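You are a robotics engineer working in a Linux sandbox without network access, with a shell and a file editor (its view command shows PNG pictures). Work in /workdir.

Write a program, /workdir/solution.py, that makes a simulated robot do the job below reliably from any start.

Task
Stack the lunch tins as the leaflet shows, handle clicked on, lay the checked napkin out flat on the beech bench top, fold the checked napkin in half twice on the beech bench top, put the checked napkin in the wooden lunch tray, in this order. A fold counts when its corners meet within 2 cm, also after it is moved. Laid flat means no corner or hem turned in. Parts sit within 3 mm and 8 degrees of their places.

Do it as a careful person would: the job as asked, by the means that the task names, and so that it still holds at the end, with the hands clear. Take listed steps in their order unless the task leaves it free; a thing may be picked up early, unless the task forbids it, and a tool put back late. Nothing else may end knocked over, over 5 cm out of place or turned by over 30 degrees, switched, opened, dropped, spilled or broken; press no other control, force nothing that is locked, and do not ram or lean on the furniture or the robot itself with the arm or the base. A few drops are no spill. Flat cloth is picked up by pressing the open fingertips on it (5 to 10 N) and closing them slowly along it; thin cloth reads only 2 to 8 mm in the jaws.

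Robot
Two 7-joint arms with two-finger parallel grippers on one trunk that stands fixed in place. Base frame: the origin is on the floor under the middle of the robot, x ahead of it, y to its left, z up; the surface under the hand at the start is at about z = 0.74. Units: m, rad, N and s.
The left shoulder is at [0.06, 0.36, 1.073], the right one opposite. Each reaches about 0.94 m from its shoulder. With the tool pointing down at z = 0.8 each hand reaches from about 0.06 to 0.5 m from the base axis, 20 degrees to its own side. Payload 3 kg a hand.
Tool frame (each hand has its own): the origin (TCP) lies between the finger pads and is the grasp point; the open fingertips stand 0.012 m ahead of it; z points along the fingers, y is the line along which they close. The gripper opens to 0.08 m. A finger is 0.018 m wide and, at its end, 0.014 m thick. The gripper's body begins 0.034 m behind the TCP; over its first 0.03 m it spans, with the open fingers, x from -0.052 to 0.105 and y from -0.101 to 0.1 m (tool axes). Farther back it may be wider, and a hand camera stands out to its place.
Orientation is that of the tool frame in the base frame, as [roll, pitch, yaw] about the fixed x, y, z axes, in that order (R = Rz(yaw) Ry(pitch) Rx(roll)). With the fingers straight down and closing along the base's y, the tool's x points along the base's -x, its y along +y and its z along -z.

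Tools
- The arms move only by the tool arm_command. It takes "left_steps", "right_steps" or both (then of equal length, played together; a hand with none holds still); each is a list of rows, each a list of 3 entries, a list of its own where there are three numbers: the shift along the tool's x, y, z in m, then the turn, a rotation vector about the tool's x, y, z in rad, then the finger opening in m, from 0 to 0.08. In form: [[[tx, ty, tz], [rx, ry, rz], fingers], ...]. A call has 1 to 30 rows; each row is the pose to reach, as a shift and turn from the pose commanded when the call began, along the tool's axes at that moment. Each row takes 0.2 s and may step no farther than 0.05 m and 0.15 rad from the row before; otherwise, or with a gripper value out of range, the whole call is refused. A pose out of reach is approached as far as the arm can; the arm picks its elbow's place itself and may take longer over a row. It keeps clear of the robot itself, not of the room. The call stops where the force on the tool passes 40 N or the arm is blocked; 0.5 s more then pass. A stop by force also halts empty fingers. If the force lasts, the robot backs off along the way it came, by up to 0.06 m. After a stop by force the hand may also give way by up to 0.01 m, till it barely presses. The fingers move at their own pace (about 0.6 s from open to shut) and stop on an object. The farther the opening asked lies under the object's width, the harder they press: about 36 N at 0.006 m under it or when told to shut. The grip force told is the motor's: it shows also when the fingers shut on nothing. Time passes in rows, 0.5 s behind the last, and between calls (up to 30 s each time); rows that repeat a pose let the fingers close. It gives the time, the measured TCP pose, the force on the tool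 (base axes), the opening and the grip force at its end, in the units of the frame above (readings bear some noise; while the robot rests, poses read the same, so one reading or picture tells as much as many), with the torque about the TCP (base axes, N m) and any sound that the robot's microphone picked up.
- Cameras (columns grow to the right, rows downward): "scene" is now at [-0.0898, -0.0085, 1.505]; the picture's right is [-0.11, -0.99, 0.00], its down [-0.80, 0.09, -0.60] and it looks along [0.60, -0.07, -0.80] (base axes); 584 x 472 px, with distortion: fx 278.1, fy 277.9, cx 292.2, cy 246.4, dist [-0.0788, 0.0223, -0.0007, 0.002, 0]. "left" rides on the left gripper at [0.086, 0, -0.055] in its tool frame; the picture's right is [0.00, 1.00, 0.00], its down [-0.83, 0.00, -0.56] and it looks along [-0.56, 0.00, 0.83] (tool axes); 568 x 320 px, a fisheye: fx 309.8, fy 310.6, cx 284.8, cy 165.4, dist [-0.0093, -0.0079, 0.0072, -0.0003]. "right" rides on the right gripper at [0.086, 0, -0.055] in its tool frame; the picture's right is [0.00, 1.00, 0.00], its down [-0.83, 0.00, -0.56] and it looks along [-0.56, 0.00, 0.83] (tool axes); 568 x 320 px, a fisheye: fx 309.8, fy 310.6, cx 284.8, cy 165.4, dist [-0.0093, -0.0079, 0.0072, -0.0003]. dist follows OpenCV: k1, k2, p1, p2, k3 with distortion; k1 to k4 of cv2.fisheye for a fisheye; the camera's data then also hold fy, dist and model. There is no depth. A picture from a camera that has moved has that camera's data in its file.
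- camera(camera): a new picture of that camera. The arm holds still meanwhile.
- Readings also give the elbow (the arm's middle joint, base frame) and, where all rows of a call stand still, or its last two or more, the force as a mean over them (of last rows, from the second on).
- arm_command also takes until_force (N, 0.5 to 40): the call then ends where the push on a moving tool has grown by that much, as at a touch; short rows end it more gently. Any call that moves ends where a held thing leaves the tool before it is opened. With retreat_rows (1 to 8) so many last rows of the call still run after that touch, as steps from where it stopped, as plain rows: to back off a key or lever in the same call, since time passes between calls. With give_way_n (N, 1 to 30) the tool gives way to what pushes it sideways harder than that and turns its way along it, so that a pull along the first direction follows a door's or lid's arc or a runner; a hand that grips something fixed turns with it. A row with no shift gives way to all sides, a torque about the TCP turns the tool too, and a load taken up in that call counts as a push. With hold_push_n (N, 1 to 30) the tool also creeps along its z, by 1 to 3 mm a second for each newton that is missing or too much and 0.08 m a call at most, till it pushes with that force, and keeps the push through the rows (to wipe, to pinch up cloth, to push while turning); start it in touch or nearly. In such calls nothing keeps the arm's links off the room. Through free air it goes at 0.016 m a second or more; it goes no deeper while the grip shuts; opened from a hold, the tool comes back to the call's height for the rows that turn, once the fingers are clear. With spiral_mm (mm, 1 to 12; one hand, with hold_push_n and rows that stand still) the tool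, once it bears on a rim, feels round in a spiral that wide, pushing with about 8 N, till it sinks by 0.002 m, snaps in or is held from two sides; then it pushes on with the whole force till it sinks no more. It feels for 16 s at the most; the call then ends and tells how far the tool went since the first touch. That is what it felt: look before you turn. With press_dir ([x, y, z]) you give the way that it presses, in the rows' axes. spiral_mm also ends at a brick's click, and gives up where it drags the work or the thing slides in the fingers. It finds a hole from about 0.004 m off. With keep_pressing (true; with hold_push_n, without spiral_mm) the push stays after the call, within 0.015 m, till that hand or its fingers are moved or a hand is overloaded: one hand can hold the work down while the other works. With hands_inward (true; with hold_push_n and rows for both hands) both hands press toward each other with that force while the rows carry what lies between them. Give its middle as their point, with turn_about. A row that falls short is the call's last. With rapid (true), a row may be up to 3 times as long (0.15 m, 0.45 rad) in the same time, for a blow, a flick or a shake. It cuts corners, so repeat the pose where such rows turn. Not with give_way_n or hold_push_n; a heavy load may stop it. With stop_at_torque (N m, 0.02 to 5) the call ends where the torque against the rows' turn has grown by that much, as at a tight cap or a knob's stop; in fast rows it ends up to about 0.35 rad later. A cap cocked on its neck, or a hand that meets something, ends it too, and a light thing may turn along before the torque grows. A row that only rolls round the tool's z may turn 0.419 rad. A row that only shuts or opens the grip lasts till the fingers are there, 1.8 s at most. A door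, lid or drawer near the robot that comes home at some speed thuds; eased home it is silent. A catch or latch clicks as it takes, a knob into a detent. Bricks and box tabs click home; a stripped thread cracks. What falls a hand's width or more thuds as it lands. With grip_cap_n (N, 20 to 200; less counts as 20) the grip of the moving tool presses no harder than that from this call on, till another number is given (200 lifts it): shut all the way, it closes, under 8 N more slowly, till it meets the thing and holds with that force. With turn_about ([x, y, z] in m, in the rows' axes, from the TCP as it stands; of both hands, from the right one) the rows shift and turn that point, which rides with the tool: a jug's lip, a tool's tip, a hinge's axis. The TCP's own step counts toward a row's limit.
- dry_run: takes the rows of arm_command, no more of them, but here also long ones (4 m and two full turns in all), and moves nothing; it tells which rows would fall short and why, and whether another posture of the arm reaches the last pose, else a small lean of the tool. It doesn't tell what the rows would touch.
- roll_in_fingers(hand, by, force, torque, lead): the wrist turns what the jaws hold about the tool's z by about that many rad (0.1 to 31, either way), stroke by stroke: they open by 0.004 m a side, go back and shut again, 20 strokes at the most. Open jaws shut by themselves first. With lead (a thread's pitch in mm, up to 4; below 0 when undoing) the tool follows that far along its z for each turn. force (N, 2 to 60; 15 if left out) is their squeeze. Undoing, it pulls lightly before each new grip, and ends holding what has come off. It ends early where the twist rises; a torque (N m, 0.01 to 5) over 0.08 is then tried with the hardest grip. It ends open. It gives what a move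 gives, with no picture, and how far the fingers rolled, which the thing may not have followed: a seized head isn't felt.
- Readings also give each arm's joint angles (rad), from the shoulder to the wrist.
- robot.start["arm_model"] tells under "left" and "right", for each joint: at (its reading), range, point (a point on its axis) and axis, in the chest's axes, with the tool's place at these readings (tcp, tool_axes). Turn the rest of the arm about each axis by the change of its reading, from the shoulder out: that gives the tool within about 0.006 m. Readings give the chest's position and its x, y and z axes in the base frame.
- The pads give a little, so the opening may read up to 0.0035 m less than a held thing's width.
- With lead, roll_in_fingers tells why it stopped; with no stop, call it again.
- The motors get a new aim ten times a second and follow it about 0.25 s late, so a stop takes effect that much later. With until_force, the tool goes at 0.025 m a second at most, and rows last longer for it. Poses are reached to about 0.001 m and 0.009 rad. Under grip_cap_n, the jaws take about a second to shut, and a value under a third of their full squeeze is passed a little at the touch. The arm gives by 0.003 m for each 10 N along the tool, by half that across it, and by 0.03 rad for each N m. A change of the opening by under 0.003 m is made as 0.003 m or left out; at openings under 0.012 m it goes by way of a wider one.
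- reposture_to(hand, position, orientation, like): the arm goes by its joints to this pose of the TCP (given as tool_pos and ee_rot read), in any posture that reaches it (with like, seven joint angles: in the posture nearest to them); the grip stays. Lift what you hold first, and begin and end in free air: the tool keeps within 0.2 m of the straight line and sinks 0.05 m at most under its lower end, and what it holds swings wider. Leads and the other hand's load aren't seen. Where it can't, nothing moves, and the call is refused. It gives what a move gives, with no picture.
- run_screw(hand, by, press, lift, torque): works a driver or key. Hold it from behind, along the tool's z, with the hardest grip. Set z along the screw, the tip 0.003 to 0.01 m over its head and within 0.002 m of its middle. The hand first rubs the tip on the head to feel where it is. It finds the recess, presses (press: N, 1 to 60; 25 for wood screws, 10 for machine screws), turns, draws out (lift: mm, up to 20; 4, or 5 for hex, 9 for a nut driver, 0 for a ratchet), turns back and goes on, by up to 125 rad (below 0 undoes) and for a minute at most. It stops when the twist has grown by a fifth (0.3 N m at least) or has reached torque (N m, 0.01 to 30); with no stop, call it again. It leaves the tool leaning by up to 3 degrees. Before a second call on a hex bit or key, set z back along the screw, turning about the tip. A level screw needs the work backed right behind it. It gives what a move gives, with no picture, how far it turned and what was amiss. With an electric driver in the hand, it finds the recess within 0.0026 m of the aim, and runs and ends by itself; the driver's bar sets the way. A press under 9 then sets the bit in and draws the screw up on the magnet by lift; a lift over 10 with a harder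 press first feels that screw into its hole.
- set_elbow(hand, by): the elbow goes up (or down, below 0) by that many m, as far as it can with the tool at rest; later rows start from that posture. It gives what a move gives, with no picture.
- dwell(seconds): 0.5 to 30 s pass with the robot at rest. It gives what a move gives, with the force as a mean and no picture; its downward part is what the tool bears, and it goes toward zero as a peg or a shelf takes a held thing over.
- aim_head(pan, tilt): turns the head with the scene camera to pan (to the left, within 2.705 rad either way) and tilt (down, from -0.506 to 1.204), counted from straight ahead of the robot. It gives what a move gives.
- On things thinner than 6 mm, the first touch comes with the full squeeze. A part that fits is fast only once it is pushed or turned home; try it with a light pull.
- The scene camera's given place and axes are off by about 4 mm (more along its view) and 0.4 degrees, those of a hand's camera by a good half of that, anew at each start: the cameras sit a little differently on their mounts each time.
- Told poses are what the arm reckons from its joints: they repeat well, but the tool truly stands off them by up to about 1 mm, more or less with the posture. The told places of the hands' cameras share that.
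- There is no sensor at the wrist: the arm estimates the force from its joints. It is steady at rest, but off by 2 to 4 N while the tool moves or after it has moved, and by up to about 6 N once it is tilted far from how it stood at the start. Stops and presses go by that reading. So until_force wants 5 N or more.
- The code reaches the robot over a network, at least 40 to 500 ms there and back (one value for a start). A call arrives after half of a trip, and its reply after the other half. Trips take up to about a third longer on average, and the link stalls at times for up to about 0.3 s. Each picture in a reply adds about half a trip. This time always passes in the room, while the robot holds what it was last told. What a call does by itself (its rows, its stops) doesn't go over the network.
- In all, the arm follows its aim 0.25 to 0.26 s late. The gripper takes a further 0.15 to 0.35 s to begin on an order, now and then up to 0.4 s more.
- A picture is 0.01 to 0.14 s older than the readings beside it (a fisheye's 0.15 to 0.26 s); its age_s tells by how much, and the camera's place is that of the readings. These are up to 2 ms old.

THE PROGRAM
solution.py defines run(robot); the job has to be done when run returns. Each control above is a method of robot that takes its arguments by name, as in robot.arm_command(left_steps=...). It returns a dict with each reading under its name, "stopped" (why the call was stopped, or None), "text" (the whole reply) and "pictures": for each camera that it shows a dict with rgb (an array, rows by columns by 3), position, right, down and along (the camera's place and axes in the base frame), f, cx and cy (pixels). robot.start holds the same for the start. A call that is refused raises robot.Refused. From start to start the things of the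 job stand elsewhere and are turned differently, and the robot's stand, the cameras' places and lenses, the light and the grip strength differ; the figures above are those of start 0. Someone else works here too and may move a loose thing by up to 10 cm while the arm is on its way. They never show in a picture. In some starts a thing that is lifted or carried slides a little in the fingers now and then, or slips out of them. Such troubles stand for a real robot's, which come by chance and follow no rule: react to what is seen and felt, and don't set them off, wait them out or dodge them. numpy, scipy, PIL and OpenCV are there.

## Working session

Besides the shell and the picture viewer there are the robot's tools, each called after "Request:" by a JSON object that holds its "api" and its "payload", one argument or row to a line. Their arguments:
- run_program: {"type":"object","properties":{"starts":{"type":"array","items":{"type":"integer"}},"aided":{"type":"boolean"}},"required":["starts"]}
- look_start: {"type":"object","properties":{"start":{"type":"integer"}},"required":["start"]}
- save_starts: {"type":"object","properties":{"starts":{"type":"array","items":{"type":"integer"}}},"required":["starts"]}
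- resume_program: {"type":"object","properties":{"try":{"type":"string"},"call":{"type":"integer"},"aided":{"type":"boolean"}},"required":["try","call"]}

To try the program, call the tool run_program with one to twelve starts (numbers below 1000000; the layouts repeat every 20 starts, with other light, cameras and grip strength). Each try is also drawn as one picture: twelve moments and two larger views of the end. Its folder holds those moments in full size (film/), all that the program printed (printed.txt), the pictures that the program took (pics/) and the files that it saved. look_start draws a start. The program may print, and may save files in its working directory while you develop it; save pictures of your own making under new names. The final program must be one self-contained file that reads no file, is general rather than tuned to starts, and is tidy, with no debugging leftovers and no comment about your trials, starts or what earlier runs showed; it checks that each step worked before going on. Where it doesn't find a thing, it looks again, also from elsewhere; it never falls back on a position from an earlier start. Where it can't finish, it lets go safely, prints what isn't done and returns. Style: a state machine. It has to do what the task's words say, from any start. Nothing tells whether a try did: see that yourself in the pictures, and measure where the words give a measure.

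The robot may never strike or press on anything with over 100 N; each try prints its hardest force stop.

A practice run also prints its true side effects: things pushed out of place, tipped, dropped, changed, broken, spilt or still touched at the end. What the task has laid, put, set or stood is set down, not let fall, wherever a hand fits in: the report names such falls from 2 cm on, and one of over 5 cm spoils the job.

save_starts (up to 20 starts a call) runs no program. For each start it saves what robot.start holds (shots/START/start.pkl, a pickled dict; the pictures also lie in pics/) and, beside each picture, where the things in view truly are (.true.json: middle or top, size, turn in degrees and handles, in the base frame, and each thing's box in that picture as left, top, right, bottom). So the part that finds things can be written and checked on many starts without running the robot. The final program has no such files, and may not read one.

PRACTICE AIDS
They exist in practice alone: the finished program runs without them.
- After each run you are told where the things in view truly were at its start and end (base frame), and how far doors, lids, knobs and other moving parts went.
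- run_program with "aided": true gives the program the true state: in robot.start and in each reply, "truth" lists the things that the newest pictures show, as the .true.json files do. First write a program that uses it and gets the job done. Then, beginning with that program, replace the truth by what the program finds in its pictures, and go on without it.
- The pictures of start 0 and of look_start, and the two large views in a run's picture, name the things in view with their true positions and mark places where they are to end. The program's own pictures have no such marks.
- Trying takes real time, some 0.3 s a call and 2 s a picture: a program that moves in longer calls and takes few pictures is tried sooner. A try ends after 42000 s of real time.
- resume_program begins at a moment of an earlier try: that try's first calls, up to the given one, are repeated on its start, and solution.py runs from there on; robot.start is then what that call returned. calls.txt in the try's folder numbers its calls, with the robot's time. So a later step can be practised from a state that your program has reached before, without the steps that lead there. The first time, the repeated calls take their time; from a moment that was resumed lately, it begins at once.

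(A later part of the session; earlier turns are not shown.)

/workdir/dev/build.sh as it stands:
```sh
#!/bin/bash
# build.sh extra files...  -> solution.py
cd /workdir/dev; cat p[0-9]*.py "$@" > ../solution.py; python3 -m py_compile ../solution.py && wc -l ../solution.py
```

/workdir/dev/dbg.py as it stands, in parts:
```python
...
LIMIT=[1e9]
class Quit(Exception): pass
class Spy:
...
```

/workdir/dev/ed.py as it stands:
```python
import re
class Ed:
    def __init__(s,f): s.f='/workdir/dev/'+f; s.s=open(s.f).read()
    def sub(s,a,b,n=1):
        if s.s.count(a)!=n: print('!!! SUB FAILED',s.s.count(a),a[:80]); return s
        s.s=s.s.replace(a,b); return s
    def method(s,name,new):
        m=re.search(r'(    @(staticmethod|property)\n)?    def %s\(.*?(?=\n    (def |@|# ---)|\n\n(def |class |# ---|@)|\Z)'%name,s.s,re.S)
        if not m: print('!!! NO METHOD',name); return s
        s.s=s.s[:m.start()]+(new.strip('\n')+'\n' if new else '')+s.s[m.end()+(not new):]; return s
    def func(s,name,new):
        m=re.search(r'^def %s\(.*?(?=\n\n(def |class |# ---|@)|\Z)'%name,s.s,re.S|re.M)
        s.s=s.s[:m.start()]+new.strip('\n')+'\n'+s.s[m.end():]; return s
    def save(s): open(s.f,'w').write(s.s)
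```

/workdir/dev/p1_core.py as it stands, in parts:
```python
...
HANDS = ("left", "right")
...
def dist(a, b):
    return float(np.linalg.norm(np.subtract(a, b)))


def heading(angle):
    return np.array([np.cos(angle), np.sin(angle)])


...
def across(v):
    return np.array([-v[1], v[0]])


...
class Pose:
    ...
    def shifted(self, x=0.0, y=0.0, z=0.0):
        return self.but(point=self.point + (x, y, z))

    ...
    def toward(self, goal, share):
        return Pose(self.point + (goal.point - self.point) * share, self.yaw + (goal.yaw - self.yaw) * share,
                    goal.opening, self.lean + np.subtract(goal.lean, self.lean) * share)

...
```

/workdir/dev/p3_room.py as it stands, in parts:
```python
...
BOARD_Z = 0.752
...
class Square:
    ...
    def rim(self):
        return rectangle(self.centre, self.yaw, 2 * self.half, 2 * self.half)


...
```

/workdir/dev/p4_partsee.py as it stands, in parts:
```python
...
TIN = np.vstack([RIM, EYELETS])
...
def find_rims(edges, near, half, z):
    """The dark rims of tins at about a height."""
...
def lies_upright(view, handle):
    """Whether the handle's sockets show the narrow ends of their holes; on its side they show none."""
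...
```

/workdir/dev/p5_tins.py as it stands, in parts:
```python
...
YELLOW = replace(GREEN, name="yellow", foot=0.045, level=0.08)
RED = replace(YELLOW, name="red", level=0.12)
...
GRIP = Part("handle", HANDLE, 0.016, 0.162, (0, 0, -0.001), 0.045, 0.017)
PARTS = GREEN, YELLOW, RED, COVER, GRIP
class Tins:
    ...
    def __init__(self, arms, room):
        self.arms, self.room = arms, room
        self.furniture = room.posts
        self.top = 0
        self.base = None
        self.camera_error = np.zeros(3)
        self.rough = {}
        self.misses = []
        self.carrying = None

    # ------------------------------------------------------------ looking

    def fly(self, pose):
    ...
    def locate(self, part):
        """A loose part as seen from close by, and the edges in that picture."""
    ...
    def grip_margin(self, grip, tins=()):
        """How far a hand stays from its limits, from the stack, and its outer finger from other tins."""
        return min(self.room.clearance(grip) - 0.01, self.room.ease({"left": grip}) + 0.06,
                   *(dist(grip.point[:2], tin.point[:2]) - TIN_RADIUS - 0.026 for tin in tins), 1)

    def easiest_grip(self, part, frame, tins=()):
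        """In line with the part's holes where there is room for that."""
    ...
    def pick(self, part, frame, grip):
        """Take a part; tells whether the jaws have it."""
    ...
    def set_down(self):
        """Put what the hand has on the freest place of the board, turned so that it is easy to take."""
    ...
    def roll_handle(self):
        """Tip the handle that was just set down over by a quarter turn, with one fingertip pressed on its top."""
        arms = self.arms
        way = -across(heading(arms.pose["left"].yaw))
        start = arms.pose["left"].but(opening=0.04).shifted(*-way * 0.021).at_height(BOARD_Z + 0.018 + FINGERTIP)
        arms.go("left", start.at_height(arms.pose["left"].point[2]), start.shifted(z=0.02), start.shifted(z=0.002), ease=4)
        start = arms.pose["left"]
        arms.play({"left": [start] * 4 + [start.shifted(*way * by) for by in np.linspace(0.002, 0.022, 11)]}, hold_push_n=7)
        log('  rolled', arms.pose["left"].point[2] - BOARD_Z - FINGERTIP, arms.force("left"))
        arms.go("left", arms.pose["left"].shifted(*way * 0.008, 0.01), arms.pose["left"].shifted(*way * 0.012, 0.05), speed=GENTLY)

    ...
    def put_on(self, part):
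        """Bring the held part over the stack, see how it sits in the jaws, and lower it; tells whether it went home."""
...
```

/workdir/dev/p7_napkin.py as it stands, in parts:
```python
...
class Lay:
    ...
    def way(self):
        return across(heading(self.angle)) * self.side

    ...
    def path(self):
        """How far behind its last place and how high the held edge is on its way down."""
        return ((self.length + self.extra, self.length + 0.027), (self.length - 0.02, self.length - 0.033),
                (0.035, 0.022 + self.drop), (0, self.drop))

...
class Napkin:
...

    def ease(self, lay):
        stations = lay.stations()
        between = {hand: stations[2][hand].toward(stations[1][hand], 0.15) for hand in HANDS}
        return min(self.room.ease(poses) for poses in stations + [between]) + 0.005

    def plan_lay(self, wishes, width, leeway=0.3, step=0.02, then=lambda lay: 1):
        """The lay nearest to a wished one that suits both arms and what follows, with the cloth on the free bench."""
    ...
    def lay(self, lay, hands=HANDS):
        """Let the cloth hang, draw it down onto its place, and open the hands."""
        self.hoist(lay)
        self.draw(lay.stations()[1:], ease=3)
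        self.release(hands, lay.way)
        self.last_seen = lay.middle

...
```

```bash
cd /workdir; cat dev/t_mock.py
```

```text
from tl import *
import tl,time
def log(*a): print(*[np.round(x,3).tolist() if isinstance(x,(np.ndarray,float)) else x for x in a]) if VERB else 0
tl.log=log; VERB=len(sys.argv)>2
class Robot:
    class Refused(Exception): pass
    def __init__(s,start): s.start=start; s.r=dict(start); s.t=0
    def arm_command(s,left_steps=None,right_steps=None,**k):
        for h,st in (('left',left_steps),('right',right_steps)):
            if not st: continue
            assert len(st)<=30
            p=np.array([[0,0,0]]+[q[0] for q in st]); R=Rotation.from_rotvec([[0,0,0]]+[q[1] for q in st])
            assert np.linalg.norm(np.diff(p,axis=0),axis=1).max()<=0.0501,(h,np.linalg.norm(np.diff(p,axis=0),axis=1).max())
            assert (R[:-1].inv()*R[1:]).magnitude().max()<=0.1501; assert all(0<=q[2]<=0.08 for q in st)
            A=Rotation.from_euler('xyz',s.r[h+'_ee_rot']); s.r[h+'_tool_pos']=s.r[h+'_tool_pos']+A.apply(p[-1]); s.r[h+'_ee_rot']=(A*R[-1]).as_euler('xyz'); s.r[h+'_gripper_width']=max(st[-1][2],getattr(s,'w',0.002))
            n=len(st)
        assert not(left_steps and right_steps) or len(left_steps)==len(right_steps)
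        s.t+=n*.2+.6; s.r.update(left_wrist_force=[0,0,0],right_wrist_force=[0,0,0],stopped=None,text='',t=s.t); return dict(s.r)
class FV:
    clear=None
    def __init__(s,st): s.st=st
    def sample(s,p,image=0):
        if image is None: return np.ones(p.shape[:2])
        c,a,L,W=s.st; u=(p[...,:2]-c)@heading(a)+L/2; v=(p[...,:2]-c)@across(heading(a))+W/2
        k=(u//CHECK%2+v//CHECK%2).astype(int); col=np.array([[235,232,228],[220,165,160],[170,30,35]])[k]
        return np.where(((u>0)&(u<L)&(v>0)&(v<W))[...,None],col,[215,175,115])
class N(Napkin):
    def spy(s,h): pass
    def glance(s,hand,at,half,cell=0.0012): return Cloth(Plan(FV(s.st),at,half,0.742,cell))
    def draw_out(s,t):
        super().draw_out(t); s.st=(s.trail_start+s.trail_way*0.34,bearing(s.trail_way)+np.pi/4,.352,.352)
    def lay(s,lay,hands=HANDS):
        super().lay(lay,hands); L=lay.length
        s.st=(lay.middle,lay.angle,.352,.352) if L>.3 else (lay.middle+lay.way*.05,lay.angle+np.pi/4,.33,.33) if L>.2 else (lay.middle,lay.angle,.352,.176) if L>.154 else (lay.middle,lay.angle,.176,.176)
for n in map(int,sys.argv[1].split(',')):
    st=pickle.load(open('../shots/%d/start.pkl'%n,'rb')); rb=Robot(st); arms=Arms(rb); t0=time.time()
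    room=find_room(View(st['pictures']['scene'])); T={t['name']:t for t in __import__('json').load(open(glob.glob('../shots/%d/pics/*scene*.true.json'%n)[0]))['things']}
    c=T['green lunch carrier']; b=upright(c['centre'][:2],.752,np.radians(c['yaw']))
    room.posts=np.vstack([room.posts]+[vec(e[:2],.008,.914) for e in b.place(RODS)]+[vec(b.point[:2],.048,.917)])
    step_aside(arms); k=N(arms,room); room.tray=Tray(arms,room).parking; k.st=(k.site,.3,.15,.2)
    try:
        cl=k.flatten(); a=rb.t; k.lay_again(cl); cl=k.look(); cl=k.fold_once(cl); rb.w=.003; k.fold_twice(cl); room.tray=k.berth; k.put_in_tray(); k.let_go()
        print(n,'ok',round(a),round(rb.t),'cpu',round(time.time()-t0))
    except Trouble as e: import traceback; print(n,e,[f.name for f in traceback.extract_tb(e.__traceback__)])
```

```bash
cd /workdir/dev; cat > /tmp/e1.py <<'EOF'
import sys; sys.path.insert(0,'/workdir/dev')
from ed import Ed
e=Ed('p7_napkin.py')
e.method('ease','''
    def ease(self, lay):
        stations = lay.stations()
        between = [{hand: stations[1][hand].toward(stations[2][hand], share) for hand in HANDS} for share in (0.3, 0.6, 0.85)]
        return min(self.room.ease(poses) for poses in stations + between) + 0.005
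''').save()
e=Ed('p5_tins.py')
e.sub("shifted(*-way * 0.021)","shifted(*-way * offset)")
e.sub('''        way = -across(heading(arms.pose["left"].yaw))
''','''        way = -across(heading(arms.pose["left"].yaw))
        offset = (0.0165, 0.0145, 0.019)[self.rolls % 3]
        self.rolls += 1
''')
e.sub('''        self.carrying = None

    # ---''','''        self.carrying = None
        self.rolls = 0

    # ---''')
e.method('add','''
    def approach(self, part):
        """Find a loose part; gives its frame, the edges seen there, the grip, and whether a tin is in the fingers' way."""
        frame, edges = self.locate(part)
        tins = [rim for rim in find_rims(edges, frame.point[:2], 0.17, BOARD_Z + RED.foot) if dist(rim.point, frame.point) > 0.05]
        grip = self.easiest_grip(part, frame, tins)
        return frame, edges, grip, self.grip_margin(grip, tins) < min(self.grip_margin(grip), 0) - 0.002

    def add(self):
        """One try at putting the next part on the stack; one that lies badly for it is first laid out better."""
        part = PARTS[self.top + 1]
        frame, edges, grip, crowded = self.approach(part)
        if crowded and part is YELLOW and not self.made_room:
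            self.made_room = True
            self.rough[part.name] = frame
            frame, _, grip, _ = self.approach(RED)
            if self.pick(RED, frame, grip):
                self.set_down()
            return
        self.made_room = False
        if not self.pick(part, frame, grip):
            self.misses.append(frame.point)
        elif part is GRIP and not lies_upright(edges.view, frame):
            self.set_down()
            self.roll_handle()
        elif part.shape is TIN and abs(self.carrying[1]) > 0.1 or not self.put_on(part):
            self.set_down()
''')
e.sub("        self.rolls = 0\n","        self.rolls = 0\n        self.made_room = False\n")
e.save()
EOF
python3 /tmp/e1.py; ./build.sh dbg.py x_34.py; cat tl.py | head -20; time python3 t_mock.py 0,1,2,3,4,5,6,7,8,9,10,11,12,13,14,15,16,17,18,19 v 2>&1 | grep -E "plan|ok|Trouble|berth" | cut -c1-70 | awk '{printf "%s | ", $0} /ok/{print ""}' | sed -e 's/  plan//g' -e 's/  berth/B/' | cut -c1-330
```

```text
2066 ../solution.py
import sys,pickle,glob,os
src=''.join(open('/workdir/dev/'+f).read() for f in sorted(os.listdir('/workdir/dev')) if f.startswith('p') and f[1].isdigit())
def log(*a): print(np.round(a[-1],2),end=' ')
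exec(compile(src,'parts','exec'))
def load(f):
    r=pickle.load(open(f,'rb')); cam,pic=next(iter(r['pictures'].items())); v=View(pic)
    if cam!='scene' and 'readings' in r:
        q=r['readings']; v.hide_fingers(np.array(q[cam+'_tool_pos']),Rotation.from_euler('xyz',q[cam+'_ee_rot']).as_matrix(),q[cam+'_gripper_width'])
    return v,r
def truth(r,key):
    return next((t for t in r.get('truth',[]) if key in t['name']),None)
def canvas(P,sc=1):
    im=P.rgb[::-1,::-1,::-1].astype(np.uint8).copy(); im[~P.seen[::-1,::-1]]//=3
    im=cv2.resize(im,None,fx=sc,fy=sc); n=P.rgb.shape[0]
    return im,lambda xy:np.int32(np.round((n-1-(np.asarray(xy)[...,:2]-P.origin)[...,::-1]/P.cell+0.5)*sc-0.5))
def sheet(ims,cols,out='/workdir/dev/a.png'):
    H=max(i.shape[0] for i in ims); W=max(i.shape[1] for i in ims)
    ims=[cv2.copyMakeBorder(i,0,H-i.shape[0],0,W-i.shape[1],0) for i in ims]
    while len(ims)%cols: ims.append(ims[0]*0)
    cv2.imwrite(out,np.vstack([np.hstack(ims[i:i+cols]) for i in range(0,len(ims),cols)]))
B [0.405, -0.41] 0.2 0.011 |  [0.511, -0.148] 82.865 -1 0.019 |  [0.545, -0.148] 109.939 1 0.022 |  [0.545, -0.168] 92.75 -1.0 0.02 |  [0.565, -0.148] 140.0 1 0.036 |  [0.545, -0.068] 118.648 1 0.023 | 0 ok 69 187 cpu 6 | 
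B [0.435, -0.41] 0.0 0.011 |  [0.571, -0.084] 82.865 -1 0.019 |  [0.565, -0.104] 98.824 1 0.02 |  [0.565, -0.104] 98.824 1.0 0.022 |  [0.565, -0.104] 140.0 1 0.021 |  [0.52, -0.049] 90.0 1 0.025 | 1 ok 68 187 cpu 6 | 
B [0.51, -0.41] 0.2 0.01 |  [0.566, -0.2] 85.73 -1 0.012 |  [0.58, -0.12] 112.918 1 0.005 |  [0.58, -0.12] 112.918 1.0 0.005 |  [0.56, -0.16] 125.103 1 0.017 |  [0.56, -0.145] 104.324 1 0.019 | 2 ok 68 189 cpu 20 | 
B [0.42, -0.41] 0.0 0.011 |  [0.591, -0.108] 85.73 -1 0.021 |  [0.565, -0.128] 108.793 1 0.024 |  [0.545, -0.128] 91.604 -1.0 0.02 |  [0.565, -0.128] 140.0 1 0.029 |  [0.545, -0.048] 90.0 1 0.032 | 3 ok 68 185 cpu 3 | 
B [0.48, -0.41] 0.2 0.011 |  [0.531, -0.18] 80.0 -1 0.019 |  [0.525, -0.18] 104.324 1 0.023 |  [0.565, -0.22] 104.324 1.0 0.021 |  [0.565, -0.2] 140.0 1 0.033 |  [0.545, -0.145] 104.324 1 0.019 | 4 ok 69 188 cpu 7 | 
B [0.465, -0.395] 0.0 0.011 |  [0.571, -0.168] 85.73 -1 0.02 |  [0.525, -0.128] 102.49 1 0.021 |  [0.525, -0.128] 102.49 1.0 0.021 |  [0.565, -0.168] 140.0 1 0.033 |  [0.57, -0.113] 61.352 1 0.019 | 5 ok 68 185 cpu 7 | 
B [0.435, -0.41] 0.0 0.011 |  [0.571, -0.064] 82.865 -1 0.022 |  [0.565, -0.084] 90.0 1 0.023 |  [0.565, -0.064] 90.0 -1.0 0.033 |  [0.565, -0.064] 140.0 1 0.024 |  [0.545, 0.016] 90.0 1 0.024 | 6 ok 69 189 cpu 3 | 
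B [0.42, -0.41] 0.0 0.013 |  [0.571, -0.208] 77.135 -1 0.021 |  [0.565, -0.188] 104.782 1 0.021 |  [0.545, -0.228] 96.188 1.0 0.02 |  [0.565, -0.208] 140.0 1 0.033 |  [0.62, -0.128] 118.648 1 0.02 | 7 ok 68 187 cpu 4 | 
B [0.465, -0.38] 0.0 0.011 |  [0.578, -0.212] 85.73 -1 0.024 |  [0.572, -0.192] 96.417 1 0.021 |  [0.572, -0.192] 105.011 1.0 0.021 |  [0.572, -0.212] 140.0 1 0.027 |  [0.627, -0.082] 118.648 1 0.019 | 8 ok 69 190 cpu 5 | 
B [0.495, -0.41] 0.2 0.011 |  [0.594, -0.22] 85.73 -1 0.022 |  [0.588, -0.2] 104.324 1 0.021 |  [0.568, -0.18] 95.73 1.0 0.021 |  [0.568, -0.2] 140.0 1 0.032 |  [0.548, -0.145] 104.324 1 0.019 | 9 ok 69 187 cpu 5 | 
B [0.435, -0.38] 0.0 0.016 |  [0.511, -0.12] 85.73 -1 0.019 |  [0.605, -0.12] 91.146 1 0.02 |  [0.605, -0.12] 91.146 1.0 0.02 |  [0.565, -0.12] 140.0 1 0.027 |  [0.545, -0.04] 90.0 1 0.023 | 10 ok 69 185 cpu 6 | 
B [0.405, -0.41] 0.2 0.011 |  [0.531, -0.224] 74.27 -1 0.006 |  [0.565, -0.204] 85.073 1 0.019 |  [0.565, -0.164] 140.0 1 0.041 |  [0.495, -0.084] 75.676 1 0.02 | 11 ok 69 155 cpu 8 | 
B [0.465, -0.38] 0.0 0.011 |  [0.578, -0.152] 85.73 -1 0.023 |  [0.572, -0.132] 92.979 1 0.024 |  [0.572, -0.132] 92.979 1.0 0.025 |  [0.572, -0.152] 140.0 1 0.031 |  [0.527, -0.047] 75.676 1 0.023 | 12 ok 69 186 cpu 3 | 
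B [0.435, -0.38] 0.0 0.013 |  [0.491, -0.188] 85.73 -1 0.019 |  [0.565, -0.188] 93.896 1 0.021 |  [0.565, -0.168] 93.896 1.0 0.02 |  [0.565, -0.168] 140.0 1 0.042 |  [0.545, -0.088] 61.352 1 0.021 | 13 ok 69 184 cpu 6 | 
B [0.435, -0.41] 0.0 0.011 |  [0.531, -0.096] 80.0 -1 0.019 |  [0.565, -0.116] 108.105 1 0.025 |  [0.545, -0.116] 90.917 -1.0 0.021 |  [0.565, -0.116] 140.0 1 0.025 |  [0.545, -0.061] 90.0 1 0.031 | 14 ok 69 186 cpu 6 | 
B [0.42, -0.41] 0.0 0.011 |  [0.491, -0.048] 85.73 -1 0.02 |  [0.545, -0.048] 90.0 1 0.022 |  [0.545, -0.048] 90.0 1.0 0.023 |  [0.565, -0.048] 140.0 -1 0.029 |  [0.52, 0.032] 90.0 1 0.02 | 15 ok 70 187 cpu 6 | 
B [0.51, -0.395] 0.2 0.011 |  [0.594, -0.208] 80.0 -1 0.02 |  [0.548, -0.188] 96.188 1 0.021 |  [0.568, -0.208] 96.188 1.0 0.021 |  [0.568, -0.208] 140.0 1 0.032 |  [0.573, -0.128] 104.324 1 0.019 | 16 ok 68 188 cpu 5 | 
B [0.465, -0.395] 0.0 0.011 |  [0.614, -0.16] 80.0 -1 0.023 |  [0.568, -0.16] 102.032 1 0.02 |  [0.568, -0.16] 102.032 1.0 0.02 |  [0.568, -0.16] 140.0 1 0.032 |  [0.473, -0.08] 75.676 1 0.023 | 17 ok 68 184 cpu 4 | 
B [0.405, -0.41] 0.2 0.012 |  [0.491, -0.236] 74.27 -1 0.021 |  [0.545, -0.196] 116.127 1 0.021 |  [0.545, -0.196] 116.127 1.0 0.021 |  [0.525, -0.236] 132.552 1 0.014 |  [0.645, -0.151] 90.0 1 0.013 | 18 ok 70 188 cpu 19 | 
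B [0.45, -0.41] 0.0 0.011 |  [0.571, -0.104] 77.135 -1 0.023 |  [0.565, -0.104] 98.824 1 0.02 |  [0.565, -0.104] 98.824 1.0 0.022 |  [0.565, -0.104] 140.0 1 0.021 |  [0.545, -0.024] 90.0 1 0.03 | 19 ok 68 187 cpu 3 | 
real	2m15.198s
user	2m11.351s
sys	0m1.141s
```

```bash
cd /workdir/dev; cat > x_52.py <<'EOF'
class XJob(TJob):
    def recover(s,state):
        if state in ('fold_twice','fill_tray','check'): raise Quit()
        super().recover(state)
def run(robot):
    LIMIT[0]=500
    try: XJob(Spy(robot)).run()
    except Quit: pass
EOF
./build.sh dbg.py x_52.py
```

```text
2061 ../solution.py
```

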